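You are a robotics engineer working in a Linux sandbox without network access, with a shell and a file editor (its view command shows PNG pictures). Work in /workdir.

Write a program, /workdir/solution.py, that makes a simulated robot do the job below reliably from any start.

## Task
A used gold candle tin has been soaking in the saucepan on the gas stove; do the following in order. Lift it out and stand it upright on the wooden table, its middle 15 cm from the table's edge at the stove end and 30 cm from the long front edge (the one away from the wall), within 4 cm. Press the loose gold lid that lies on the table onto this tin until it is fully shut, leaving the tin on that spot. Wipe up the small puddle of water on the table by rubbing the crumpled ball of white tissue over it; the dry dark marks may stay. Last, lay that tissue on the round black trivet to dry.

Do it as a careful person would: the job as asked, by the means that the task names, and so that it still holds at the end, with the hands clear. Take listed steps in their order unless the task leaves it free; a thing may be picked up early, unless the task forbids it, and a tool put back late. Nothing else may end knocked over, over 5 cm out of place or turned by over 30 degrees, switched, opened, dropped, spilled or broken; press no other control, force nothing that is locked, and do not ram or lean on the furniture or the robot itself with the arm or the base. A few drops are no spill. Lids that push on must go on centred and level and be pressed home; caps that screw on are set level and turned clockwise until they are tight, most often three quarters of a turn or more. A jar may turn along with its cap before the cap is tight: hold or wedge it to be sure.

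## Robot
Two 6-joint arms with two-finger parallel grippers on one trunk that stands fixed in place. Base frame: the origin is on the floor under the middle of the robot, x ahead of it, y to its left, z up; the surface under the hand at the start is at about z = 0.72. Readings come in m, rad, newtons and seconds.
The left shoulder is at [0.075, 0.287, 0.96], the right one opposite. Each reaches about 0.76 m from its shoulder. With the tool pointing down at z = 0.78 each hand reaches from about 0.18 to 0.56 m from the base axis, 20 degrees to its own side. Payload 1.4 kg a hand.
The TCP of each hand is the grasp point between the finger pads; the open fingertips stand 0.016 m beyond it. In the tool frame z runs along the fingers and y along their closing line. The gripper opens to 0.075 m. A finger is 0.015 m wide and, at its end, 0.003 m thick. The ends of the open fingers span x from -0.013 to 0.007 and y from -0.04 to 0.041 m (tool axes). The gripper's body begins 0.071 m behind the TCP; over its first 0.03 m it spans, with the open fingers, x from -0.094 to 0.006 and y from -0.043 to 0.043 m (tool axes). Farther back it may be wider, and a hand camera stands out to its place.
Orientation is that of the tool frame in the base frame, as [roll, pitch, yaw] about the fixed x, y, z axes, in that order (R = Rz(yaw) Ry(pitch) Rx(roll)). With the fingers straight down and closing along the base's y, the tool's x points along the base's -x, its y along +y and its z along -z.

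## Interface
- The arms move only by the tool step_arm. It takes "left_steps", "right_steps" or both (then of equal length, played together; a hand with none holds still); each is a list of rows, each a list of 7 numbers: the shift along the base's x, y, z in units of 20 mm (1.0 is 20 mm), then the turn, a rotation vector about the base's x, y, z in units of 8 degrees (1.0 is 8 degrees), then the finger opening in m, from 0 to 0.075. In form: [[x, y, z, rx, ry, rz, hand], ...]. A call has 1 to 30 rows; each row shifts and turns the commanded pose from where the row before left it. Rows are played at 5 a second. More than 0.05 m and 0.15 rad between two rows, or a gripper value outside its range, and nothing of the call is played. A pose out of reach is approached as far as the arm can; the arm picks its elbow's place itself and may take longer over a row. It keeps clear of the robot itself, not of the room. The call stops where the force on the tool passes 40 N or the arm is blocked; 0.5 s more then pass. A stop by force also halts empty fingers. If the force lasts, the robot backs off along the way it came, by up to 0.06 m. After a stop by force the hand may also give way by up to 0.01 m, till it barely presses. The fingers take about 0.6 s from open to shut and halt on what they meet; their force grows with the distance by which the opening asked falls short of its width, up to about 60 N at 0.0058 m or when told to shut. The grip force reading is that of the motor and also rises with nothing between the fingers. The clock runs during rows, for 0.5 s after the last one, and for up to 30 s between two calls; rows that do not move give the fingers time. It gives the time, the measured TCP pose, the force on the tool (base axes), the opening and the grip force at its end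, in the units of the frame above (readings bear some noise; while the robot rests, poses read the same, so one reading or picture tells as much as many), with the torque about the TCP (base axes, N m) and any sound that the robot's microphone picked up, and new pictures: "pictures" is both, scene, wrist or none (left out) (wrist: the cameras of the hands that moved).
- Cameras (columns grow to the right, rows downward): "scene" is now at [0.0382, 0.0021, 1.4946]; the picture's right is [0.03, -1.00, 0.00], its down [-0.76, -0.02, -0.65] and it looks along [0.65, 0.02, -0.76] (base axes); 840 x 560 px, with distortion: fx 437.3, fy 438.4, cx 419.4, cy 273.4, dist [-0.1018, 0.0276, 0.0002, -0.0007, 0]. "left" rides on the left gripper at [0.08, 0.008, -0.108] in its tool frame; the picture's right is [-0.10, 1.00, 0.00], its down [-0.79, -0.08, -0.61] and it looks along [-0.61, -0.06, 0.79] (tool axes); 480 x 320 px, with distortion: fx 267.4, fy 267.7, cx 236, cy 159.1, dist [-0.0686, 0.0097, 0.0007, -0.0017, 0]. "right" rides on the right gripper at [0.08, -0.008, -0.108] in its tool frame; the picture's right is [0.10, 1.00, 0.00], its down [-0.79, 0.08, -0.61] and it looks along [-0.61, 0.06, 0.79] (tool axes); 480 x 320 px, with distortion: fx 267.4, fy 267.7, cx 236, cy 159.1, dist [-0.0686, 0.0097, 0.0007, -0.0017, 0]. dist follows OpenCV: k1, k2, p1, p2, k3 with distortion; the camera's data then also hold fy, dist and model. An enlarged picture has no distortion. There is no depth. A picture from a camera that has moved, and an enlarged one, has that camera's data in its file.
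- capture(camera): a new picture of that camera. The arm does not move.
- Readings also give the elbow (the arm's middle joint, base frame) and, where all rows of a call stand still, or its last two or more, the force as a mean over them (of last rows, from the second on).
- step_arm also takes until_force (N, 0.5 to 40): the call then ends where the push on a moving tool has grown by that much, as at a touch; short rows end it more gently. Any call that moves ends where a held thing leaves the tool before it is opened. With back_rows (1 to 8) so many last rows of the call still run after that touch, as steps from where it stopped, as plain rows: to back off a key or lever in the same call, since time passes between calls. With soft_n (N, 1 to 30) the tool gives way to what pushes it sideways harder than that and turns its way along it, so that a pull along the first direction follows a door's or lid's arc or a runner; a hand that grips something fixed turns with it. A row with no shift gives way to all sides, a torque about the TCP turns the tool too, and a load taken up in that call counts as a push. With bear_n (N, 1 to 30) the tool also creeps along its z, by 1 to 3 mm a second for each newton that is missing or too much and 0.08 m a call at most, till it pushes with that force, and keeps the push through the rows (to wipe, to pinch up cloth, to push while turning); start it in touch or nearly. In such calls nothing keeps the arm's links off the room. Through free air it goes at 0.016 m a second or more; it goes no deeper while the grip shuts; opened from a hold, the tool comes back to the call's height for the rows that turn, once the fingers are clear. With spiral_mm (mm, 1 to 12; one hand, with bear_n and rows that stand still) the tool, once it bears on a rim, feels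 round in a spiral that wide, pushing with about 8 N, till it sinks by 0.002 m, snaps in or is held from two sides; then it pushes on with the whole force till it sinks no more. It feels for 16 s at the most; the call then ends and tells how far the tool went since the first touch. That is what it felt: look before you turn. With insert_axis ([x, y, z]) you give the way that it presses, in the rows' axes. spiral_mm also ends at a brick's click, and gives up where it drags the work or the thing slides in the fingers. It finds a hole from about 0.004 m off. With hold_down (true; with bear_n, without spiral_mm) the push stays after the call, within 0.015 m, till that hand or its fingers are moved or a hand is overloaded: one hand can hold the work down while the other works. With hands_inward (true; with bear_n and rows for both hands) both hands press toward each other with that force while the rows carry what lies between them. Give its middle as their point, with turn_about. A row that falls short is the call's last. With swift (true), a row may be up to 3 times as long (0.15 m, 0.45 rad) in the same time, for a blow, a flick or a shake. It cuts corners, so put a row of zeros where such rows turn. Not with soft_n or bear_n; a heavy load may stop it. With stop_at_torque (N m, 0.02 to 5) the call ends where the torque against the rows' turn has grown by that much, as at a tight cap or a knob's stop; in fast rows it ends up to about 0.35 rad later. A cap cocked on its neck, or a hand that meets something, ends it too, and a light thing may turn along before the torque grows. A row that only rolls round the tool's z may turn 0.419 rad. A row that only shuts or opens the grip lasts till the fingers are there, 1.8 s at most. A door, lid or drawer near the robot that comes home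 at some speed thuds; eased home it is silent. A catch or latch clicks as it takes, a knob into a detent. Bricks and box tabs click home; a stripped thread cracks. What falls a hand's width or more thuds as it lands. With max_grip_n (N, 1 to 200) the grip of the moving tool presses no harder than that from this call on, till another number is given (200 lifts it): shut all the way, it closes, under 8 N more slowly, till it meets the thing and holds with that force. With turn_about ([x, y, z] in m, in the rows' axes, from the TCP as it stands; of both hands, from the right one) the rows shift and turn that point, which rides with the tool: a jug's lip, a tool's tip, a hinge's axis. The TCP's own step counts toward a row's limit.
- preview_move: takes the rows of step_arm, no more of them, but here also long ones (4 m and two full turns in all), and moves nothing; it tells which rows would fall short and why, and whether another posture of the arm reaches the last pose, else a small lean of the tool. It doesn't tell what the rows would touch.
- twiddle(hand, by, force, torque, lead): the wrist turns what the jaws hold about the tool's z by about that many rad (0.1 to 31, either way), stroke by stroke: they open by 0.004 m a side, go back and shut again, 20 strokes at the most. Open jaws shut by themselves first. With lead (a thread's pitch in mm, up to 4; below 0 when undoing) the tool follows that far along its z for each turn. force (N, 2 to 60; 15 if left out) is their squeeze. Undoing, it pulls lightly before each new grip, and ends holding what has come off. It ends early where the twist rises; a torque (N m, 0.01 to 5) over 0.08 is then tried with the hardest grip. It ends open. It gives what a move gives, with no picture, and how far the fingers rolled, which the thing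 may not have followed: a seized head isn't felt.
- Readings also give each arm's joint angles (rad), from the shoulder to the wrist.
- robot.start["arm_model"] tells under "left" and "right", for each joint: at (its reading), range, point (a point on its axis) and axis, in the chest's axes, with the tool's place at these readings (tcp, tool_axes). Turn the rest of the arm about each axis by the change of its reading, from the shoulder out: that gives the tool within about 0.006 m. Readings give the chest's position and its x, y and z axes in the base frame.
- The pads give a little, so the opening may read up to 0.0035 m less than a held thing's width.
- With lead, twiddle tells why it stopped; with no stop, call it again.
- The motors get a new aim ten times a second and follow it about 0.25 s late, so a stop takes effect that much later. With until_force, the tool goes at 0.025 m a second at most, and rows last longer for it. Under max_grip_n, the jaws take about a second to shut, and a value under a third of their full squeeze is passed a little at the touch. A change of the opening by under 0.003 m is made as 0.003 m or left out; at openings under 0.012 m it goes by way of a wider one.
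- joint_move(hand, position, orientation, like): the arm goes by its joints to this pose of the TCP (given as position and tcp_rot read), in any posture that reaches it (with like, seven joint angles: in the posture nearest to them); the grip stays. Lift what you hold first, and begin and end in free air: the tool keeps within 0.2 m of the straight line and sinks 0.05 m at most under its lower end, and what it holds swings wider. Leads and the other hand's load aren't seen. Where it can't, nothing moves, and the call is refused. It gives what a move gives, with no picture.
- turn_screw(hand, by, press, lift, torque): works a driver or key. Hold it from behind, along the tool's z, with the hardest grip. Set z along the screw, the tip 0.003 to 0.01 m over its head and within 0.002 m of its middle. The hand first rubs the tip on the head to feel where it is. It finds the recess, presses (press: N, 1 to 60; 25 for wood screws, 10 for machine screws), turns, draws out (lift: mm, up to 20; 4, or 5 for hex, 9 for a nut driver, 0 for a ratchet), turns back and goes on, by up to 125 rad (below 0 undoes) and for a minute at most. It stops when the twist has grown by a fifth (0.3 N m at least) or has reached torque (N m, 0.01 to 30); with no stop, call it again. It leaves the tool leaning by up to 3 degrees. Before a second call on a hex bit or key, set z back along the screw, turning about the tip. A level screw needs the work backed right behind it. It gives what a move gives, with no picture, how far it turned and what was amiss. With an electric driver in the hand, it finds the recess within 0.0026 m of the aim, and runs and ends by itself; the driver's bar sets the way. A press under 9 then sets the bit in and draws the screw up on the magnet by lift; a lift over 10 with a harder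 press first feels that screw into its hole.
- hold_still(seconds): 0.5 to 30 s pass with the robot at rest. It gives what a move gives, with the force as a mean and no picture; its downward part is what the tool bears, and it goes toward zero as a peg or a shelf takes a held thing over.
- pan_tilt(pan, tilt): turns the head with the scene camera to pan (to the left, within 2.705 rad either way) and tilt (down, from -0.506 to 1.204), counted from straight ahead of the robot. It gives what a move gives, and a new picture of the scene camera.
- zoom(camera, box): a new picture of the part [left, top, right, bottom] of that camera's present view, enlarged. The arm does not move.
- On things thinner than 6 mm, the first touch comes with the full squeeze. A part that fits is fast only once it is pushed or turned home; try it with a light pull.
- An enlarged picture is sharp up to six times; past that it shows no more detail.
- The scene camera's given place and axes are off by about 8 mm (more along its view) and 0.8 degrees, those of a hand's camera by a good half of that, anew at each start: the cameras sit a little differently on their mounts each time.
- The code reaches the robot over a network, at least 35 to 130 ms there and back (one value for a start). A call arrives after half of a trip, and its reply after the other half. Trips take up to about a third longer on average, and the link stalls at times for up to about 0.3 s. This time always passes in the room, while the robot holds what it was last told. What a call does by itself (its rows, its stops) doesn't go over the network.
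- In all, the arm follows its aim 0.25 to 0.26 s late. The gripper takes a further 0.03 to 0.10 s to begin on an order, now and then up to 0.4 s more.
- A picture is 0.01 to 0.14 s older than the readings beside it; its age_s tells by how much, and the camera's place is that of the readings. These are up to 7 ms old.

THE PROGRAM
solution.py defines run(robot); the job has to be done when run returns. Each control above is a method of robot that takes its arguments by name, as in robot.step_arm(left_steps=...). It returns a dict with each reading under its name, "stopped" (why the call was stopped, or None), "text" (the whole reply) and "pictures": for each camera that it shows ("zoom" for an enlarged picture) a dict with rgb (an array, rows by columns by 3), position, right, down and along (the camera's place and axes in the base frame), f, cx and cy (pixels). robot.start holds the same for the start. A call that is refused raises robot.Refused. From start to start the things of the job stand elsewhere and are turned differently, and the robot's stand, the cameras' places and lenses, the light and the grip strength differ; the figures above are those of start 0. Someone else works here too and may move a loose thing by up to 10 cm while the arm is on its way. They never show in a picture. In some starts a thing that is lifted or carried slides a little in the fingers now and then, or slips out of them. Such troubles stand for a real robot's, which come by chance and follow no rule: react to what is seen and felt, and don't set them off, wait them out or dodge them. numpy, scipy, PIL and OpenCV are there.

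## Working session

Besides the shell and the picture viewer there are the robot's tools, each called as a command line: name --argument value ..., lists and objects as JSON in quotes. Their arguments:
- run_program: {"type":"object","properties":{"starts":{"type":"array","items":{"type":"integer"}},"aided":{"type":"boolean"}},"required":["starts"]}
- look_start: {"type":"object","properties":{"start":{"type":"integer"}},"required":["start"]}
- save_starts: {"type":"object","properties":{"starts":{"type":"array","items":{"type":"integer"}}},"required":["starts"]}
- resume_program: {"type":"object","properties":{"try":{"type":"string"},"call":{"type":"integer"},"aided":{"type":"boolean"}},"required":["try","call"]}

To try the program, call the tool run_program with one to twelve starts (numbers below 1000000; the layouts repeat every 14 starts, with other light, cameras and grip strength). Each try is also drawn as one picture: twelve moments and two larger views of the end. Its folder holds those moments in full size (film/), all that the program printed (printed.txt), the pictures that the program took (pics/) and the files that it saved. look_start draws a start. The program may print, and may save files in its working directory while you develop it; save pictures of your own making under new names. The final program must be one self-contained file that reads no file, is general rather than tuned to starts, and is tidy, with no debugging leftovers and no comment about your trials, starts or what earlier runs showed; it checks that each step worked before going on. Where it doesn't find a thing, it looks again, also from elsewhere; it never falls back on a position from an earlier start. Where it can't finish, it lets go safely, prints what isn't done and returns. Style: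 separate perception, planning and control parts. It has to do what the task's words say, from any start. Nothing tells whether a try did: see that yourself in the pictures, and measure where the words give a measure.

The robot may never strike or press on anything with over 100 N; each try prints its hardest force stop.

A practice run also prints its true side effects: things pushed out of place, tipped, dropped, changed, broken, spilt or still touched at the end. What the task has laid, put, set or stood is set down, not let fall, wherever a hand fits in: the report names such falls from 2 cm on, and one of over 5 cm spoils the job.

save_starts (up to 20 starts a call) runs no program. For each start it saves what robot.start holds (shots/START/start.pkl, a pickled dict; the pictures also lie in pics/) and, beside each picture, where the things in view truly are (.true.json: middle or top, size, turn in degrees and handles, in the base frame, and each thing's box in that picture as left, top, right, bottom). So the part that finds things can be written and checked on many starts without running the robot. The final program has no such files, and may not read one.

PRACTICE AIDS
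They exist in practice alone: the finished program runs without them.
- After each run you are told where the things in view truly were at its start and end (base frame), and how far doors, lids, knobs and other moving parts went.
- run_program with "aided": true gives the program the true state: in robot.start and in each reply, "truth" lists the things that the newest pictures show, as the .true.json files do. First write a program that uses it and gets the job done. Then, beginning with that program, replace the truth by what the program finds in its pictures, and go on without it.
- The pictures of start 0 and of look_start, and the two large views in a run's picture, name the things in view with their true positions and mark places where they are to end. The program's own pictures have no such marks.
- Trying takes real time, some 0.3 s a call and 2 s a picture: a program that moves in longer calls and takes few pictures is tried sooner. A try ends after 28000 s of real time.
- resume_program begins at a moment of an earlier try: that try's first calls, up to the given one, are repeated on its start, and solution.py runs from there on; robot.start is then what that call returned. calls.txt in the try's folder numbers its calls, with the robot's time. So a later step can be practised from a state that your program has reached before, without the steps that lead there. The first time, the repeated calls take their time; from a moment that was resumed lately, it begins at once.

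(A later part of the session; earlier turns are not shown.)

View /workdir/dev/a.png

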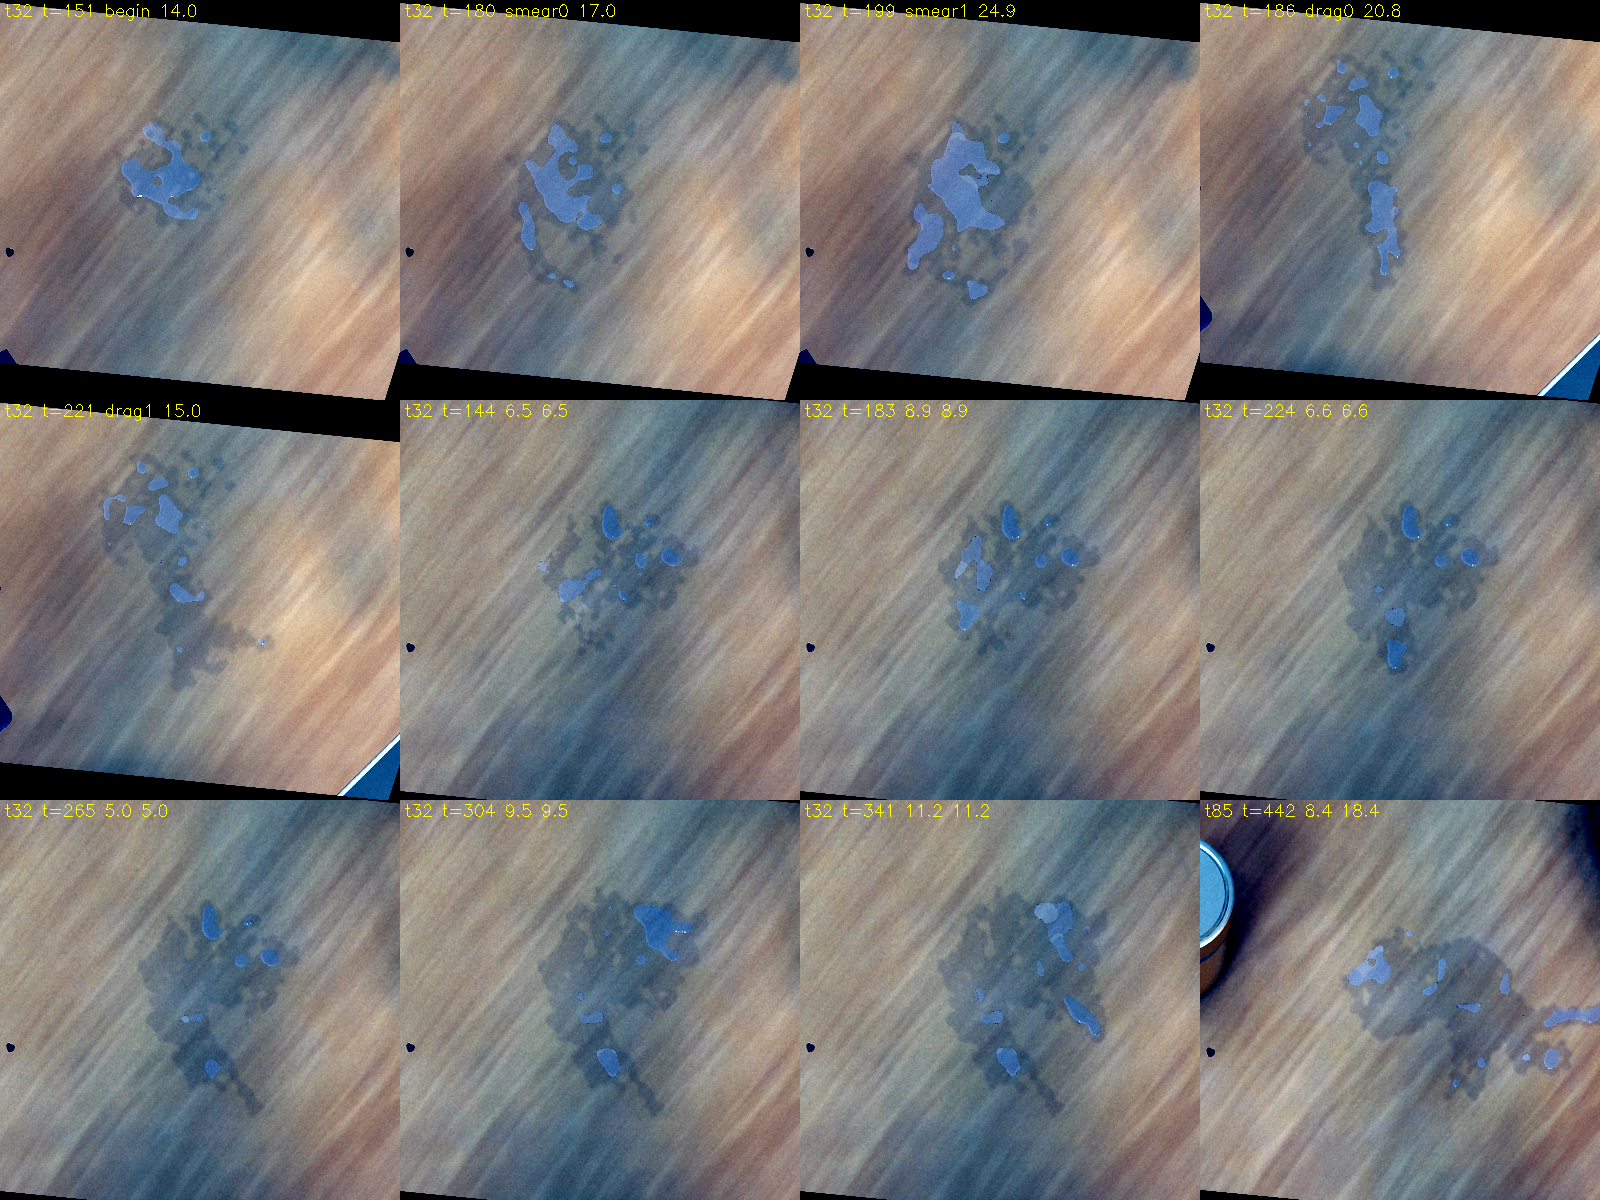

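```bash
cd /workdir; ls; wc -l src/*; cat dev/final.sh; cat src/f_job.py
```

```text
__pycache__
dev
pics
runs
shots
solution.py
src
src_bak1
src_bak2
src_old
start0
  109 src/a_head.py
  249 src/b_view.py
  338 src/c_scene.py
  214 src/d_kin.py
  208 src/e_ctl.py
  457 src/f_job.py
 1575 total
#!/bin/bash
cd /workdir; cat src/[a-f]_*.py | grep -v -e 'note(' -e 'probe(' -e 'tissue_truth(' -e STOP_AFTER_LID > solution.py; python3 -m py_compile solution.py


class Hand(Arm):
    """An arm's skills. Its offset leads from the scene camera's places to the arm's own readings."""

    LANDING_CREEP = 0.005  # how far the soft arm stretches out as its load comes to rest

    def __init__(self, link, side, rest, safe_z):
        super().__init__(link, side)
        self.rest, self.safe_z = rest, safe_z
        self.offset = np.zeros(3)
        self.origin = None  # the pose at which the load would be put back
        self.lost_at = None  # where the hand was when a carry was last broken off

    def rise(self):
        height = self.safe_z - self.pose()[0][2]
        if height > 0.01:
            self.lift(height, 0.1)

    def cross_over(self, place, axes, speed=0.2):
        """Up to the safe height, and across to above the place."""
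        self.rise()
        above = self.kinematics.within_reach(at_height(place, max(place[2], self.safe_z)), axes)
        self.go(above, axes, speed, straight=False)

    def travel(self, place, axes, speed=0.2):
        self.cross_over(place, axes, speed)
        if place[2] < self.safe_z:
            self.go(place, axes)

    def park(self):
        if np.linalg.norm(self.pose()[0] - self.rest[0]) > 0.03:
            self.travel(*self.rest)

    def check_camera(self, scene, obstacles):
        """Shows the open fingertips to the hand camera in front of bare wood."""
        for background in [] if self.calibrated else free_places(self.kinematics, scene, obstacles, 0.58)[:3]:
            yaw = self.kinematics.bearing(background)
            place, axes = background - 0.1 * heading(yaw) + 0.1 * UP, tool_axes(yaw, np.radians(20))
            if self.kinematics.solve(at_height(place, self.safe_z), axes) is not None \
                    and obstacles.clearance(place, axes) > 0.025:
                self.travel(place, axes)
                if self.calibrate_camera():
                    return

    def sight(self, kind, ring, doubt, lean, least, view=None):
        """The ring as the hand camera sees it near the expected one."""
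        view = view or self.look(Ring(ring.centre, ring.normal, ring.radius + doubt).points(12), 0.12)
        found = fit_ring(view, kind.edges(view, ring.centre), ring, doubt, doubt, lean)
        if found.support < least:
            raise Setback(f"the {kind.name} is not where the {self.side} hand expects it")
        return found

    def sight_held(self, kind, held, doubt=0.006, view=None):
        """The held thing's ring in the tool frame, after whatever it has slid."""
        self.feel(kind)
        pose = self.pose()
        try:
            held = self.sight(kind, held.in_base(*pose), doubt, 0.08, 0.3, view).in_tool(*pose)
        except Setback:
            if kind is LID:
                raise
        if self.calibrated and kind is LID:
            held.centre[1] = 0.0  # the fingers centre a lid more exactly than its outline shows
        return held

    def feel(self, kind):
        if abs(self.gap() - kind.width + 0.0015) > 0.004:
            raise Setback(f"the {kind.name} is not between the fingers")

    def feel_tissue(self):
        if not 0.0003 < self.gap() < 0.006:
            raise Setback("the tissue is not between the fingers")

    def approach(self, kind, seen, yaw, tilt, lean=0.08):
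        """Goes to look at a thing that the scene camera saw, and gives its ring."""
        axes = tool_axes(yaw, tilt)
        self.travel(seen.centre - STANDOFF * axes[:, 2], axes)
        ring = self.sight(kind, seen, 0.035, lean, 0.45)
        self.offset = ring.centre - seen.centre
        return ring

    def grip(self, kind, ring, yaw, tilt):
        """Looks and moves in turn until the fingers are round the thing, grips it and gives its ring as it stood."""
        for height in (0.04, 0.025, 0.025, 0.025, 0.025):
            place, axes = grip_pose(kind, ring, yaw, tilt)
            self.go(place + ring.normal * (height - (place - ring.centre) @ ring.normal), axes, 0.06)
            ring = self.sight(kind, ring, 0.008, 0.03, 0.45)
            sideways = (ring.centre - self.pose()[0]) @ axes[:, 1]
            if height < 0.03 and abs(sideways) < 0.3 * (OPEN - kind.width):
                break
        place, axes = grip_pose(kind, ring, yaw, tilt)
        self.go(place, axes, 0.02, within=0.004)
        if np.linalg.norm(self.pose()[0] - place) > 0.006:
            raise Setback(f"the fingers do not get round the {kind.name}")
        self.fingers(0.0, max_grip_n=25)
        self.feel(kind)
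        self.origin = self.pose()
        return ring

    def draw_out(self, ring, pan):
        """Takes the gripped ring out from under the pan's handle, if that overhangs it."""
        centre = ring.centre - self.offset
        shift = keep_off(centre[None], [pan.handle_near(centre)], ring.radius + 0.015)[0] - centre
        if shift.any():
            self.lift(0.015)
            place, axes = self.pose()
            self.go(place + shift, axes, 0.04)

    def set_down(self, place, axes):
        """Lowers the load until it stands, which is due with the tool at this pose, and lets go."""
        if flat_distance(self.pose()[0], place) > 0.02:
            self.travel(place + UP * 0.022, axes, 0.12)
        else:
            self.go(place + UP * min(0.022, self.pose()[0][2] - place[2]), axes, 0.08)
        self.touch_down(0.045)
        self.release()

    def release(self, opening=OPEN):
        self.fingers(opening)
        self.origin = None
        self.lift(0.045)

    def clear(self):
        """Puts what the hand still holds back where it was taken, and parks the hand."""
        if self.origin is not None:
            origin, self.origin = self.origin, None
            self.lost_at = self.pose()[0]
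            if self.settled_gap() > 0.0003:
                self.set_down(*origin)
        if self.opening < OPEN:
            self.fingers(OPEN)
        self.park()

    def give_up(self):
        """Leaves the hand empty and out of the way, as far as that can be done."""
        for _ in range(2):
            with suppress(Setback):
                return self.clear()


# ----------------------------------------------------------------------------------------------
# The job
# ----------------------------------------------------------------------------------------------

def known(*places):
    return [place for place in places if place is not None]


class Job:
    """Looks at the work place, does the first step that is not done yet, and looks again."""

    TRIES = 5
    SEATING_TILT, PINCHING_TILT, RUBBING_TILT = np.radians([28, 34, 12])
    SOAKING_CIRCLES = (0.004, 0.008, 0.006), (0.008, 0.018, 0.008)  # first radius, last radius and speed
    MOST_STROKES = 4
    STROKE_SPEED = 0.004  # water follows the tissue only when it is drawn this slowly
    FEW_DROPS = 0.00008  # so small an area of water may stay
    HOOKING_TIP = np.radians(12)
    SEATING_PUSH = 0.007  # how far the lid pushes the tin along as it goes on

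    def __init__(self, robot):
        self.link = Link(robot)
        self.lookout = Lookout(self.link)
        self.left = Hand(self.link, "left", (np.array([0.26, 0.48, 0.99]), tool_axes(0.35, 0.17)), PAN_RIM_Z + 0.08)
        self.right = Hand(self.link, "right", (np.array([0.24, -0.52, 0.99]), tool_axes(-0.52, 0.17)), TABLE_Z + 0.125)
        self.tin_place = self.lid_place = self.tissue_place = self.trivet = self.puddle = None
        self.stood = self.lid_taken = self.shut = self.wiped = self.laid = False
        self.missed_pinches = 0
        self.rubbed, self.stroked = [], []

    def next_step(self):
        kind, tin = self.lookout.tin(known(self.tin_place, self.left.lost_at), self.lid_taken)
        self.tin_place = tin.centre
        self.shut &= kind is LIDDED_TIN
        spot = self.lookout.scene.table.spot
        note("tin", kind.name, tin.centre, round(tin.support, 2), "spot", spot, "off", round(flat_distance(tin.centre, spot), 4))
        self.stood = flat_distance(tin.centre, self.goal_for(kind)) < (0.027 if self.lid_taken else 0.02)
        if not self.stood and (self.shut or kind is OPEN_TIN):
            return self.stand_tin, (kind, tin)
        if not self.shut:
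            return self.shut_tin, (kind, tin)
        if STOP_AFTER_LID: return None, ()
        self.trivet, _ = self.lookout.trivet()
        tissue = self.lookout.tissue(known(self.tissue_place, spot)[0])
        self.tissue_place = tissue.centre
        note("tissue", tissue.centre, round(tissue.area * 1e4), "trivet", self.trivet.centre)
        if not self.wiped:
            return self.wipe, (tin, tissue)
        from_middle = np.linalg.norm((tissue.points - self.trivet.centre)[:, :2], axis=1)
        self.laid = np.percentile(from_middle, 90) < TRIVET_RADIUS - 0.01
        return (None, ()) if self.laid else (self.move_tissue, (tin, tissue))

    def goal_for(self, kind):
        """Where the tin's top is to be; the open tin stands short by what the lid will push it on."""
        goal = at_height(self.lookout.scene.table.spot, TABLE_Z + kind.height)
        push = self.SEATING_PUSH if kind is OPEN_TIN else 0.0
        return goal - push * heading(self.right.kinematics.bearing(goal))

    def stand_tin(self, kind, seen):
        """Takes the tin from wherever it stands to its spot."""
        hand, scene, goal = self.left, self.lookout.scene, self.goal_for(kind)
        obstacles = obstacles_in(scene, [], seen.centre)
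        tilt, (yaw, goal_yaw) = plan_postures(hand.kinematics, obstacles,
                                              [place - 0.01 * UP for place in (seen.centre, goal)], hand.safe_z)
        note("plan", np.degrees([tilt, yaw, goal_yaw]))
        hand.check_camera(scene, obstacles_in(scene, [seen]))
        ring = hand.grip(kind, hand.approach(kind, seen, yaw, tilt), yaw, tilt)
        held = ring.in_tool(*hand.pose())
        hand.draw_out(ring, scene.pan)
        hand.rise()
        held = hand.sight_held(kind, held)
        self.tin_place = goal
        goal = goal + hand.offset - hand.LANDING_CREEP * heading(goal_yaw)
        upright = turn(UP * (goal_yaw - yaw)) @ ring.normal
        place, axes = carrying_pose(held, goal, upright, goal_yaw)
        if flat_distance(hand.pose()[0], place) > 0.2:
            hand.trace(past_handle(hand.pose()[0], at_height(place, hand.safe_z), scene.pan), axes, 0.12)
        hand.travel(place + UP * 0.035, axes, 0.12)
        hand.origin = place, axes
        hand.set_down(*carrying_pose(hand.sight_held(kind, held), goal, upright, goal_yaw))

    def shut_tin(self, kind, tin):
        hand = self.right
        seen = self.lookout.lid(known(self.lid_place, hand.lost_at, tin.centre)) if kind is OPEN_TIN else tin
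        scene, self.lid_place = self.lookout.scene, seen.centre
        obstacles = obstacles_in(scene, [tin] if kind is OPEN_TIN else [], seen.centre)
        tilt, (yaw,) = plan_postures(hand.kinematics, obstacles, [seen.centre], hand.safe_z, self.SEATING_TILT)
        note("plan", np.degrees([tilt, yaw]), seen.centre)
        hand.check_camera(scene, obstacles_in(scene, [tin, seen]))
        lid = hand.approach(LID, seen, yaw, tilt, 0.08 if kind is OPEN_TIN else 0.3)
        if kind is OPEN_TIN or angle_between(lid.normal, UP) > np.radians(7):
            lid = hand.grip(LID, lid, yaw, tilt)
            held = lid.in_tool(*hand.pose())
            self.lid_taken = True
            hand.draw_out(lid, scene.pan)
            if tilt > self.SEATING_TILT + np.radians(3):
                held = self.regrip_lid(held, lid.normal, scene, obstacles).in_tool(*hand.pose())
            hand.lift(0.03)
            rim = Ring(at_height(tin.centre, TABLE_Z + TIN_HEIGHT) + hand.offset, UP, RIM_RADIUS)
            lid = self.seat_lid(hand.sight_held(LID, held), rim, hand.kinematics.bearing(rim.centre))
        self.press_lid(lid)

    def regrip_lid(self, held, normal, scene, obstacles):
        """A lid gripped far out is held edge-on to the camera: it is set down nearer and gripped more steeply."""
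        hand = self.right
        place = free_places(hand.kinematics, scene, obstacles, 0.44)[0] + LID_HEIGHT * UP
        tilt, (yaw,) = plan_postures(hand.kinematics, obstacles, [place], hand.safe_z, self.SEATING_TILT)
        note("regrip", place, np.degrees([tilt, yaw]))
        lid, self.lid_place = Ring(place + hand.offset, normal, LID_RADIUS), place
        hand.set_down(*carrying_pose(held, lid.centre, lid.normal, yaw))
        axes = tool_axes(yaw, tilt)
        hand.go(lid.centre - 0.8 * STANDOFF * axes[:, 2], axes)
        return hand.grip(LID, hand.sight(LID, lid, 0.025, 0.08, 0.5), yaw, tilt)

    def seat_lid(self, held, rim, yaw):
        """Hooks the tipped lid's near edge over the rim, pushes on so that the tin centres itself, and levels it."""
        hand = self.right

        def pose_over(height, ahead=0.0, tip=0.0):
            frame = align(UP, rim.normal) @ turn(UP * yaw)
            normal = frame @ [-np.sin(tip), 0.0, np.cos(tip)]
            return carrying_pose(held, rim.centre + frame @ [ahead, 0.0, height] + LID_HEIGHT * normal, normal, yaw)

        hand.travel(*pose_over(0.05), 0.12)
        for _ in range(3):
            for height, doubt, lean, least in ((0.042, 0.025, 0.05, 0.4), (0.022, 0.003, 0.003, 0.25)):
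                hand.go(*pose_over(height), 0.05)
                around = Ring(rim.centre, UP, RIM_RADIUS + doubt / 2)
                view = hand.look(np.r_[around.points(12), held.in_base(*hand.pose()).points(12)], 0.12)
                held = hand.sight_held(LID, held, 0.004, view)
                rim = hand.sight(OPEN_TIN, rim, doubt, lean, least, view)
                note("  seat", height, "rim", rim.centre, np.degrees(rim.normal[:2]).round(1), round(rim.support, 2), "held", held.centre, np.degrees(held.normal[:2]).round(1), round(held.support, 2))
            hand.go(*pose_over(0.012, -0.008, self.HOOKING_TIP), 0.04)
            hand.go(*pose_over(0.0025, -0.008, self.HOOKING_TIP), 0.02, within=0.0015)
            probe(hand, held, rim, turn(UP * yaw), "hover")
            hand.go(*pose_over(0.002, self.SEATING_PUSH - 0.002, self.HOOKING_TIP), 0.012)
            probe(hand, held, rim, turn(UP * yaw), "hover")
            stopped = hand.move(*pose_over(-0.008, self.SEATING_PUSH), 0.025, free=False)
            lid = hand.sight_held(LID, held).in_base(*hand.pose())
            probe(hand, lid.in_tool(*hand.pose()), rim, turn(UP * yaw), "down")
            if not stopped and (lid.centre - rim.centre) @ rim.normal < LID_HEIGHT - 0.0045:
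                hand.offset = rim.centre - at_height(self.tin_place, TABLE_Z + TIN_HEIGHT)
                hand.relax()
                hand.release()
                lid = hand.sight(LID, lid, 0.01, 0.15, 0.45)
                note("released", (lid.centre - rim.centre) @ turn(UP * yaw), np.degrees(angle_between(lid.normal, rim.normal)), lid.support)
                if angle_between(lid.normal, rim.normal) > np.radians(6):
                    raise Setback("the lid sits askew")
                return lid
            hand.lift(0.015, 0.03)
        raise Setback("the lid does not go over the rim")

    def press_lid(self, lid):
        """Presses the middle of the lid with the shut fingers, harder and harder until it snaps home."""
        hand = self.right
        hand.fingers(0.0, max_grip_n=20)
        axes = tool_axes(hand.kinematics.bearing(lid.centre), np.radians(12))
        hand.go(lid.centre + 0.016 * UP - TIP[2] * axes[:, 2], axes, 0.06, within=0.003)
        hand.touch_down(0.03)
        joints = hand.joints()
        for force in (8, 14, 20, 26, 32):
            if "snap" in self.link.sounds or hand.play([hand.bearing_aim(joints, -force * UP)] * 3):
                break
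            note("press", force, hand.pose()[0], hand.read("ft_force"), hand.gap())
        hand.relax()
        hand.lift(0.04)
        self.shut = True

    def pinch_tissue(self, tin, tissue):
        """Pinches the tissue by its near edge, deeper after each miss, so that most of it stays free to soak."""
        hand, scene = self.right, self.lookout.scene
        share = max(0.85 - 0.3 * self.missed_pinches, 0.0)

        def edge(yaw):
            return share * np.percentile((tissue.points - tissue.centre) @ heading(yaw), 3) * heading(yaw)

        aim = tissue.centre + edge(hand.kinematics.bearing(tissue.centre)) + 0.007 * UP
        tilt, (yaw,) = plan_postures(hand.kinematics, obstacles_in(scene, [tin], tissue.centre), [aim],
                                     hand.safe_z, self.PINCHING_TILT)
        note("plan", np.degrees([tilt, yaw]), "edge", edge(yaw), "offset", hand.offset)
        axes, ahead, aside = tool_axes(yaw, tilt), heading(yaw), heading(yaw + np.pi / 2)
        middle = tissue.centre + hand.offset
        for move, back, up in ((hand.travel, 0.06, 0.075), (hand.go, 0.035, 0.04)):
            move(middle - back * ahead + up * UP, axes)
            seen = tissue_ahead(hand.look(), middle)
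            note("  tissue seen", None if seen is None else np.round([(seen - middle) @ ahead * 1e3, (seen - middle) @ aside * 1e3], 1))
            if seen is None or abs((seen - middle) @ aside) > 0.022 or abs((seen - middle) @ ahead) > 0.035:
                raise Setback("the tissue is not where the hand expects it")
            middle = middle + ((seen - middle) @ aside) * aside
        place = middle + edge(yaw) - axes @ TIP
        hand.go(place + 0.008 * UP, axes, 0.05, within=0.004)
        hand.touch_down(0.035)
        hand.fingers(0.0, max_grip_n=15)
        note("  pinched", hand.pose()[0], ((hand.pose()[0] - place) * 1e3).round(1), hand.gap())
        self.missed_pinches += 1
        hand.feel_tissue()
        hand.origin = hand.pose()
        hand.lift(0.04)
        hand.feel_tissue()
        self.missed_pinches = 0

    def wipe(self, tin, tissue):
        """Soaks the puddle up in slow circles, then strokes over the drops that are still to be seen."""
        hand, table = self.right, self.lookout.scene.table
        self.puddle = self.puddle or self.lookout.puddle()
        self.pinch_tissue(tin, tissue)
        middle = self.tissue_place = self.puddle.centre
        yaw = hand.kinematics.bearing(middle)
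        for _ in range(self.MOST_STROKES + 3):
            hand.cross_over(middle + 0.2 * heading(yaw - 1.1), tool_axes(yaw, self.RUBBING_TILT))
            hand.feel_tissue()
            film = self.lookout.film(middle, tin)
            drops = film.away_from(self.stroked, 0.02)
            note("film", round(film.area * 1e4, 1), "of", round(self.puddle.area * 1e4, 1), "share", round(film.share_of(self.puddle), 2), "drops", round(drops.area * 1e4, 1))
            if not self.rubbed or film.share_of(self.puddle) > 0.6:
                rub = self.drape(middle, yaw, tin)
                for inner, outer, speed in self.SOAKING_CIRCLES:
                    rub(spiral(middle, inner, outer, 3), speed)
                start = self.rubbed[-1][-1]
            elif drops.area > self.FEW_DROPS and len(self.stroked) < self.MOST_STROKES:
                start = wettest(drops)
                rub = self.drape(start, yaw, tin)
                self.link.call("hold_still", seconds=3)
                self.stroked.append(start)
            else:
                self.wiped = True
                return self.lay_tissue()
            rub(stroke(start, yaw, self.rubbed, table, [tin, self.trivet]), self.STROKE_SPEED)
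        raise Setback("the puddle is still there")

    def drape(self, water, yaw, tin):
        """Lays the held tissue on the place; gives a function that rubs it along a way at a speed."""
        hand = self.right
        axes, ahead = tool_axes(yaw, self.RUBBING_TILT), heading(yaw)
        lead = TISSUE_LEAD * ahead

        def tool_places(way):
            fingertips = keep_off(keep_off(np.atleast_2d(way) - lead, [self.trivet], 0.02), [tin], 0.05)
            return fingertips + hand.offset - axes @ TIP

        def rub(way, speed):
            note("  rub", ((way[0] - self.puddle.centre) * 1e3).round(), ((way[-1] - self.puddle.centre) * 1e3).round(), "lead", (lead @ turn(UP * yaw) * 1e3).round(), "offset", hand.offset)
            hand.trace(tool_places(way) + 0.001 * UP, axes, speed)
            tissue_truth(hand, way[-1] + hand.offset)
            hand.origin = hand.pose()
            hand.feel_tissue()
            self.rubbed.append(way)

        start = tool_places(water)[0]
        hand.travel(hand.kinematics.within_reach(start + 0.06 * UP + 0.035 * ahead, axes), axes)
        hand.feel_tissue()
        hand.go(start + (0.003 if self.rubbed else 0.008) * UP, axes, 0.04)
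        if not self.rubbed:
            hand.touch_down(0.03)
            hand.offset[2] += hand.pose()[0][2] - start[2]
        fingertips = at_height(start + axes @ TIP, TISSUE_Z + hand.offset[2])
        lead = lead + tissue_aside(hand.look(), fingertips, yaw) * heading(yaw + np.pi / 2)
        tissue_truth(hand, water + hand.offset)
        return rub

    def move_tissue(self, tin, tissue):
        self.pinch_tissue(tin, tissue)
        self.lay_tissue()

    def lay_tissue(self):
        """Lowers the hanging tissue while drawing it across the trivet's bars, and lets go."""
        hand = self.right
        trivet = self.trivet
        for _ in range(3):
            middle = trivet.centre + hand.offset
            yaw = hand.kinematics.bearing(middle)
            tilt, _ = plan_postures(hand.kinematics, Obstacles([]), [middle + 0.02 * UP], hand.safe_z)
            axes = tool_axes(yaw, tilt)
            hand.cross_over(middle + 0.02 * heading(yaw), axes, 0.15)
            expected, (trivet, across) = trivet, self.lookout.trivet()
            note("  trivet", trivet.centre, round(trivet.support, 2), across, np.degrees(tilt))
            if flat_distance(expected.centre, trivet.centre) < 0.012:
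                break
        hand.feel_tissue()
        across = across * np.sign(across @ heading(yaw))
        fingertips = middle - 0.008 * heading(yaw) - axes @ TIP
        hand.go(hand.kinematics.within_reach(fingertips + 0.015 * across + 0.06 * UP, axes), axes, 0.06)
        hand.go(fingertips - 0.025 * across + 0.006 * UP, axes, 0.04, within=0.004)
        self.tissue_place = trivet.centre
        hand.release(0.03)
        tissue_truth(hand, middle)

    def undone(self):
        """The steps that are not known to be done."""
        steps = (("the tin stands on its spot", self.stood), ("the lid is shut", self.shut),
                 ("the puddle is wiped up", self.wiped), ("the tissue lies on the trivet", self.laid))
        return [name for name, done in steps if not done]

    def run(self):
        tries = Counter()
        while max(tries.values(), default=0) <= self.TRIES:
            step = self.next_step
            try:
                self.left.clear()
                self.right.clear()
                step, arguments = self.next_step()
                if step is None or tries[step] == self.TRIES:
                    break
                step(*arguments)
            except Setback as setback:
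                print(f"Setback: {setback}")
                note("Setback", setback)
            tries[step] += 1
        for hand in (self.left, self.right):
            hand.give_up()
        for name in self.undone():
            print(f"Not done: {name}")


def run(robot):
    Job(robot).run()
```

```bash
cd /workdir; cat src/a_head.py src/b_view.py
```

```text
"""Lift a candle tin out of a saucepan, lid it, wipe up a puddle and lay the tissue on the trivet.

Parts: geometry, perception (pictures -> places), planning (places -> hand poses),
control (hand poses -> motor rows) and the job, which ties them together.
Lengths are in metres, angles in radians, places in the robot's base frame.
"""
from collections import Counter
from contextlib import suppress
from dataclasses import dataclass
from itertools import product
from typing import Callable

import cv2
import numpy as np
from scipy import ndimage
from scipy.spatial import KDTree
from scipy.spatial.transform import Rotation

TABLE_Z = 0.72
TIN_RADIUS, TIN_HEIGHT = 0.034, 0.054
RIM_RADIUS = 0.033
LID_RADIUS, LID_HEIGHT = 0.0355, 0.012
PAN_RADIUS, PAN_FLOOR_Z, PAN_RIM_Z = 0.090, 0.748, 0.829
HANDLE_END, HANDLE_HALF_WIDTH = 0.24, 0.014
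TRIVET_RADIUS, TRIVET_HEIGHT = 0.09, 0.018
TISSUE_Z = TABLE_Z + 0.01
TISSUE_LEAD = 0.03  # how far the middle of the pinched tissue lies ahead of the fingertips
WIPED_RADIUS = 0.13  # how far from the puddle's middle the rubbing may spread water
SPOT_FROM_END, SPOT_FROM_FRONT = 0.15, 0.30
EDGING = 0.009  # how far inside the table's white edge its wood seems to end
# Colours as (tint, tolerance); see tints().
WOOD_TINT = (0.0, 0.0, -0.1), (0.10, 0.20, 0.6)
LID_TINT = (0.19, 0.39, 0.10), (0.085, 0.18, 0.4)
WATER_TINT = (0.10, 0.33, -0.02), (0.08, 0.17, 0.25)
OPEN = 0.075
TIP = np.array([0.007, 0.0, 0.016])  # the fingertips' corner on the camera's side, tool frame
UP = np.array([0.0, 0.0, 1.0])


class Setback(Exception):
    """A step did not work out; the job looks again and decides what to do next."""


# ----------------------------------------------------------------------------------------------
# Geometry
# ----------------------------------------------------------------------------------------------

def unit(v):
    return v / np.linalg.norm(v, axis=-1, keepdims=True)


def turn(rotvec):
    return Rotation.from_rotvec(rotvec).as_matrix()


def rotvec(matrix):
    return Rotation.from_matrix(matrix).as_rotvec()


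def angle_between(a, b):
    return float(np.arctan2(np.linalg.norm(np.cross(a, b)), a @ b))


def align(a, b):
    """The least rotation that takes direction a to direction b."""
    axis = np.cross(a, b)
    size = np.linalg.norm(axis)
    return np.eye(3) if size < 1e-9 else turn(axis / size * angle_between(a, b))


def at_height(point, z):
    return np.array([point[0], point[1], z])


def flat_distance(a, b):
    return float(np.hypot(a[0] - b[0], a[1] - b[1]))


def heading(yaw):
    return np.array([np.cos(yaw), np.sin(yaw), 0.0])


def tool_axes(yaw, tilt):
    """Fingers that close level and lean by tilt from straight down toward the heading yaw."""
    return turn(UP * yaw) @ turn([0.0, -tilt, 0.0]) @ np.diag([-1.0, 1.0, -1.0])


@dataclass
class Ring:
    """A circle in space; support is the share of its outline that a picture showed."""
    centre: np.ndarray
    normal: np.ndarray
    radius: float
    support: float = 0.0

    def spokes(self, count):
        t = np.linspace(0, 2 * np.pi, count, endpoint=False)
        return np.c_[np.cos(t), np.sin(t), 0 * t] @ align(UP, self.normal).T

    def points(self, count):
        return self.centre + self.radius * self.spokes(count)

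    def in_tool(self, place, axes):
        return Ring((self.centre - place) @ axes, self.normal @ axes, self.radius, self.support)

    def in_base(self, place, axes):
        return Ring(place + axes @ self.centre, axes @ self.normal, self.radius, self.support)


# ----------------------------------------------------------------------------------------------
# Perception
# ----------------------------------------------------------------------------------------------

class View:
    """A picture with its lens and the camera's place (axes: rows right, down, along)."""

    def __init__(self, picture, position=None, axes=None):
        self.rgb = np.asarray(picture["rgb"], np.float32)
        self.size = np.array(self.rgb.shape[1::-1])
        self.position = np.array(picture["position"] if position is None else position, float)
        if axes is None:
            axes = Rotation.from_matrix([picture["right"], picture["down"], picture["along"]]).as_matrix()
        self.axes = axes
        self.focal = np.array([picture["f"], picture.get("fy", picture["f"])], float)
        self.middle = np.array([picture["cx"], picture["cy"]], float)
        self.dist = np.array(picture.get("dist", np.zeros(5)), float)

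    def project(self, points):
        local = (np.asarray(points) - self.position) @ self.axes.T
        x, y = np.moveaxis(local[..., :2] / np.maximum(local[..., 2:], 1e-3), -1, 0)
        if self.dist.any():
            k1, k2, p1, p2, k3 = self.dist
            r2 = np.minimum(x * x + y * y, 2.0)
            gain = 1 + r2 * (k1 + r2 * (k2 + r2 * k3))
            x, y = (x * gain + 2 * p1 * x * y + p2 * (r2 + 2 * x * x),
                    y * gain + 2 * p2 * x * y + p1 * (r2 + 2 * y * y))
        return np.stack([x, y], -1) * self.focal + self.middle

    def rays(self, pixels):
        pixels = np.asarray(pixels, float)
        flat = ((pixels - self.middle) / self.focal).reshape(-1, 1, 2)
        flat = cv2.undistortPoints(flat, np.eye(3), self.dist).reshape(pixels.shape)
        return unit(np.concatenate([flat, np.ones(flat.shape[:-1] + (1,))], -1) @ self.axes)

    def on_level(self, pixels, z):
        rays = self.rays(pixels)
        return self.position + rays * (z - self.position[2]) / rays[..., 2:]

    def inside(self, pixels, margin=0):
        return np.all((pixels >= margin) & (pixels <= self.size - 1 - margin), axis=-1)

    def pixel_size(self, point):
        return float((point - self.position) @ self.axes[2]) / self.focal[0]

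    def box_around(self, points, margin=0.0):
        """A zoom box of the picture's own shape that holds the points."""
        pixels = self.project(points)
        low, high = pixels.min(0), pixels.max(0)
        share = np.clip(((high - low) * (1 + margin) / self.size).max(), 1 / 6, 1.0)
        span = share * self.size
        corner = np.clip((low + high - span) / 2, 0, self.size - span)
        return [int(v) for v in np.r_[corner, corner + span]]


def blur(image, sigma):
    return cv2.GaussianBlur(image, (0, 0), sigma)


def sample(image, pixels):
    return ndimage.map_coordinates(image, [pixels[..., 1], pixels[..., 0]], order=1, mode="nearest")


def derivative(image, du, dv):
    return cv2.Sobel(image.astype(np.float32), cv2.CV_32F, du, dv, scale=1 / 8 if du + dv == 1 else 1 / 4)


class StepEdges:
    """Answers where a quantity falls off in a given direction, as at the border of a bright patch."""

    def __init__(self, image, contrast, sigma=1.2):
        smooth = blur(image / contrast, sigma) * sigma * np.sqrt(2 * np.pi)
        self.maps = [-derivative(smooth, 1, 0), -derivative(smooth, 0, 1)]

    @staticmethod
    def weights(normals):
        return [normals[..., 0], normals[..., 1]]


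class LineEdges:
    """Answers where a thin bright line runs across a given direction."""

    def __init__(self, image, contrast, sigma):
        smooth = blur(image / contrast, sigma) * 2 * sigma ** 2
        uu, uv, vv = (-derivative(smooth, *order) for order in ((2, 0), (1, 1), (0, 2)))
        self.maps = [uu, uv, vv]

    @staticmethod
    def weights(normals):
        u, v = normals[..., 0], normals[..., 1]
        return [u * u, 2 * u * v, v * v]


def outline(view, ring, count):
    """The ring's pixels and, at each, the direction that points out of the ring."""
    pixels = view.project(ring.points(count))
    along = np.roll(pixels, -1, 0) - np.roll(pixels, 1, 0)
    normals = unit(np.c_[along[:, 1], -along[:, 0]] + 1e-9)
    return pixels, normals * np.sign(np.sum(normals * (pixels - pixels.mean(0))))


def leaned(normal, a, b):
    return align(UP, normal) @ unit(np.array([a, b, 1.0]))


def ring_candidates(view, edges, guess, across, along, lean, keep=6):
    """The best places for the ring on a grid across and along the line of sight."""
    sight = unit(guess.centre - view.position)
    side = unit(np.cross(sight, view.axes[1]))
    distance = np.linalg.norm(guess.centre - view.position)
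    step = max(guess.radius / 18, 2 * view.pixel_size(guess.centre))
    spread = 2 * int(np.ceil(0.7 * step / view.pixel_size(guess.centre))) + 1
    directions = np.array([heading(a)[:2] for a in np.arange(16) * np.pi / 8])
    votes = np.array([cv2.dilate(np.clip(sum(float(w) * m for w, m in zip(edges.weights(d), edges.maps)), 0, 1),
                                 np.ones((spread, spread), np.uint8)) for d in directions])
    votes = np.pad(votes, ((0, 0), (1, 1), (1, 1)))

    def span(limit, pitch):
        return np.linspace(-limit, limit, 2 * int(round(limit / pitch)) + 1) if limit > pitch / 2 else [0.0]

    a, b, c = (g.reshape(-1, 1) for g in np.meshgrid(
        span(across, step), span(across, step), span(along, step * distance / guess.radius)))
    centres = guess.centre + a * side + b * np.cross(sight, side) + c * sight
    found = []
    for tip in span(lean, 0.07):
        ring = Ring(guess.centre, turn(side * tip) @ guess.normal, guess.radius)
        bins = np.argmax(outline(view, ring, 48)[1] @ directions.T, axis=1)
        pixels = view.project(centres[:, None] + ring.radius * ring.spokes(48))
        u, v = np.moveaxis(np.clip(np.rint(pixels) + 1, 0, view.size + 1).astype(int), -1, 0)
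        scores = votes[bins, v, u].mean(1)
        found += [Ring(centres[i], ring.normal, ring.radius, scores[i]) for i in np.argsort(-scores)[:200]]
    best = []
    for ring in sorted(found, key=lambda r: -r.support):
        if len(best) < keep and all(np.linalg.norm(np.cross(ring.centre - r.centre, sight)) > 1.5 * step for r in best):
            best.append(ring)
    return best, spread


def refine_ring(view, edges, ring, guess, along, lean, window):
    """Pulls the ring onto the nearest edges; the guess holds what the picture leaves open."""
    count = 120
    sight = unit(guess.centre - view.position)

    def shifted(x):
        return Ring(ring.centre + x[:3], leaned(ring.normal, x[3], x[4]), ring.radius)

    def residuals(trial):
        return np.r_[np.sum((view.project(trial.points(count)) - targets) * normals, axis=1),
                     (trial.normal - guess.normal) / max(lean, 1e-3),
                     (trial.centre - guess.centre) @ sight / max(along, 1e-4)]

    for reach in (window, 0.6 * window + 1, 3.0, 2.0):
        pixels, normals = outline(view, ring, count)
        offsets = np.linspace(-reach, reach, 2 * int(4 * reach) + 1)
        probes = pixels[:, None] + offsets[:, None] * normals[:, None]
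        answer = sum(w[:, None] * sample(m, probes) for w, m in zip(edges.weights(normals), edges.maps))
        peak = answer.argmax(1)
        strength = np.clip(answer.max(1), 0, 1) * view.inside(pixels, 3) * (peak > 0) * (peak < len(offsets) - 1)
        targets = pixels + offsets[peak, None] * normals
        start = residuals(ring)
        slopes = np.array([residuals(shifted(x)) - start for x in np.eye(5) * 1e-4]).T / 1e-4
        misses = start
        for scale in reach * np.array([1.0, 0.6, 0.4, 0.25, 0.25]):
            weights = np.r_[strength / (1 + (misses[:count] / scale) ** 2), np.ones(4)]
            x = -np.linalg.solve(slopes.T * weights @ slopes + np.eye(5), slopes.T * weights @ start)
            misses = start + slopes @ x
        ring = shifted(x)
        ring.support = float(np.mean(strength * np.exp(-0.5 * misses[:count] ** 2)))
    return ring


def fit_ring(view, edges, guess, across, along, lean):
    """The ring of the guess's size that the picture supports best, within the given limits of the guess."""
    candidates, spread = ring_candidates(view, edges, guess, across, along, lean)
    rings = [refine_ring(view, edges, ring, guess, along, lean, spread) for ring in candidates]
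    rings.append(refine_ring(view, edges, guess, guess, along, lean, 4))
    return max(rings, key=lambda ring: ring.support - 0.03 * np.linalg.norm(ring.centre - guess.centre) / across)


def tints(rgb):
    """Greenness, blueness and lightness as logarithms, all zero for the wood in this camera's colour cast."""
    r, g, b = np.moveaxis(blur(rgb, 0.8) + 6, -1, 0)
    tint = np.log(np.dstack([g / r, b / r, r + g + b]))
    wood = (r > 66) & (r < 255) & (g < 0.88 * r) & (g > 0.6 * r) & (b < 0.75 * g) & (b > 0.3 * r)
    return tint - (np.median(tint[wood], 0) if wood.mean() > 0.02 else np.log([0.72, 0.45, 380.0])).astype(np.float32)


def lid_edges(view, _place):
    """The lid's top is much paler than the wood, which its side mirrors."""
    return StepEdges(np.clip(tints(view.rgb) @ [1.0, 0.5, 0.0], -0.1, 0.55), 0.22)


def rim_edges(view, place):
    """The tin's rolled rim shows as a thin bright line."""
    brightness = np.log(view.rgb[..., :2].mean(-1) + 25)
    return LineEdges(brightness, 0.10, float(np.clip(0.0004 / view.pixel_size(place), 1.0, 2.2)))


@dataclass
class Kind:
    """A round thing that is known by the ring on its top.

    It is gripped sink below that ring, with the part of the pads that lies lead beyond the TCP.
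    """
    name: str
    edges: Callable
    radius: float
    width: float
    height: float
    sink: float
    lead: float


OPEN_TIN = Kind("tin", rim_edges, RIM_RADIUS, 2 * TIN_RADIUS, TIN_HEIGHT, 0.013, 0.004)
LID = Kind("lid", lid_edges, LID_RADIUS, 2 * LID_RADIUS, LID_HEIGHT, 0.002, 0.011)
LIDDED_TIN = Kind("lidded tin", lid_edges, LID_RADIUS, 2 * LID_RADIUS, TIN_HEIGHT + 0.002, 0.008, 0.004)


def camera_from_fingertips(view, gap):
    """The hand camera's true place in the tool frame, from the open fingertips seen against the wood.

    The view is in tool axes. Returns None unless both tips show cleanly.
    """
    pitch = 0.0001
    xs, ys = np.arange(0.020, -0.016, -pitch), np.arange(-0.06, 0.06, pitch)
    grid = np.stack(np.broadcast_arrays(xs[:, None], ys[None, :], TIP[2]), -1)
    warmth = sample(blur(view.rgb[..., 0] - 0.6 * view.rgb[..., 2], 1.0), view.project(grid))
    apexes, faces = [], []
    for sign in (-1, 1):
        near = (sign * ys > gap / 2 - 0.013) & (sign * ys < gap / 2 + 0.02)
        patch, across = warmth[:, near][:, ::sign], ys[near][::sign]
        dark, bright = np.percentile(patch[-60:], 15), np.median(patch[:120])
        labels, _ = ndimage.label(ndimage.binary_opening(patch < (dark + bright) / 2, iterations=2))
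        sizes = np.bincount(labels[-20:].ravel(), minlength=2)
        finger = labels == 1 + sizes[1:].argmax()
        top = finger.any(1).argmax()
        if bright - dark < 20 or not 5 < top < len(xs) - 100:
            return None
        inner = across[finger[top + 30:top + 90].argmax(1)]
        if np.ptp(inner) > 0.002 or not 0.002 < finger[top + 25].sum() * pitch < 0.007:
            return None
        apexes.append(xs[top])
        faces.append(np.median(inner))
    if abs(apexes[0] - apexes[1]) > 0.002:
        return None
    seen = np.array([np.mean(apexes), np.mean(faces), TIP[2]])
    return TIP - (seen - view.position) * gap / (faces[1] - faces[0])
```

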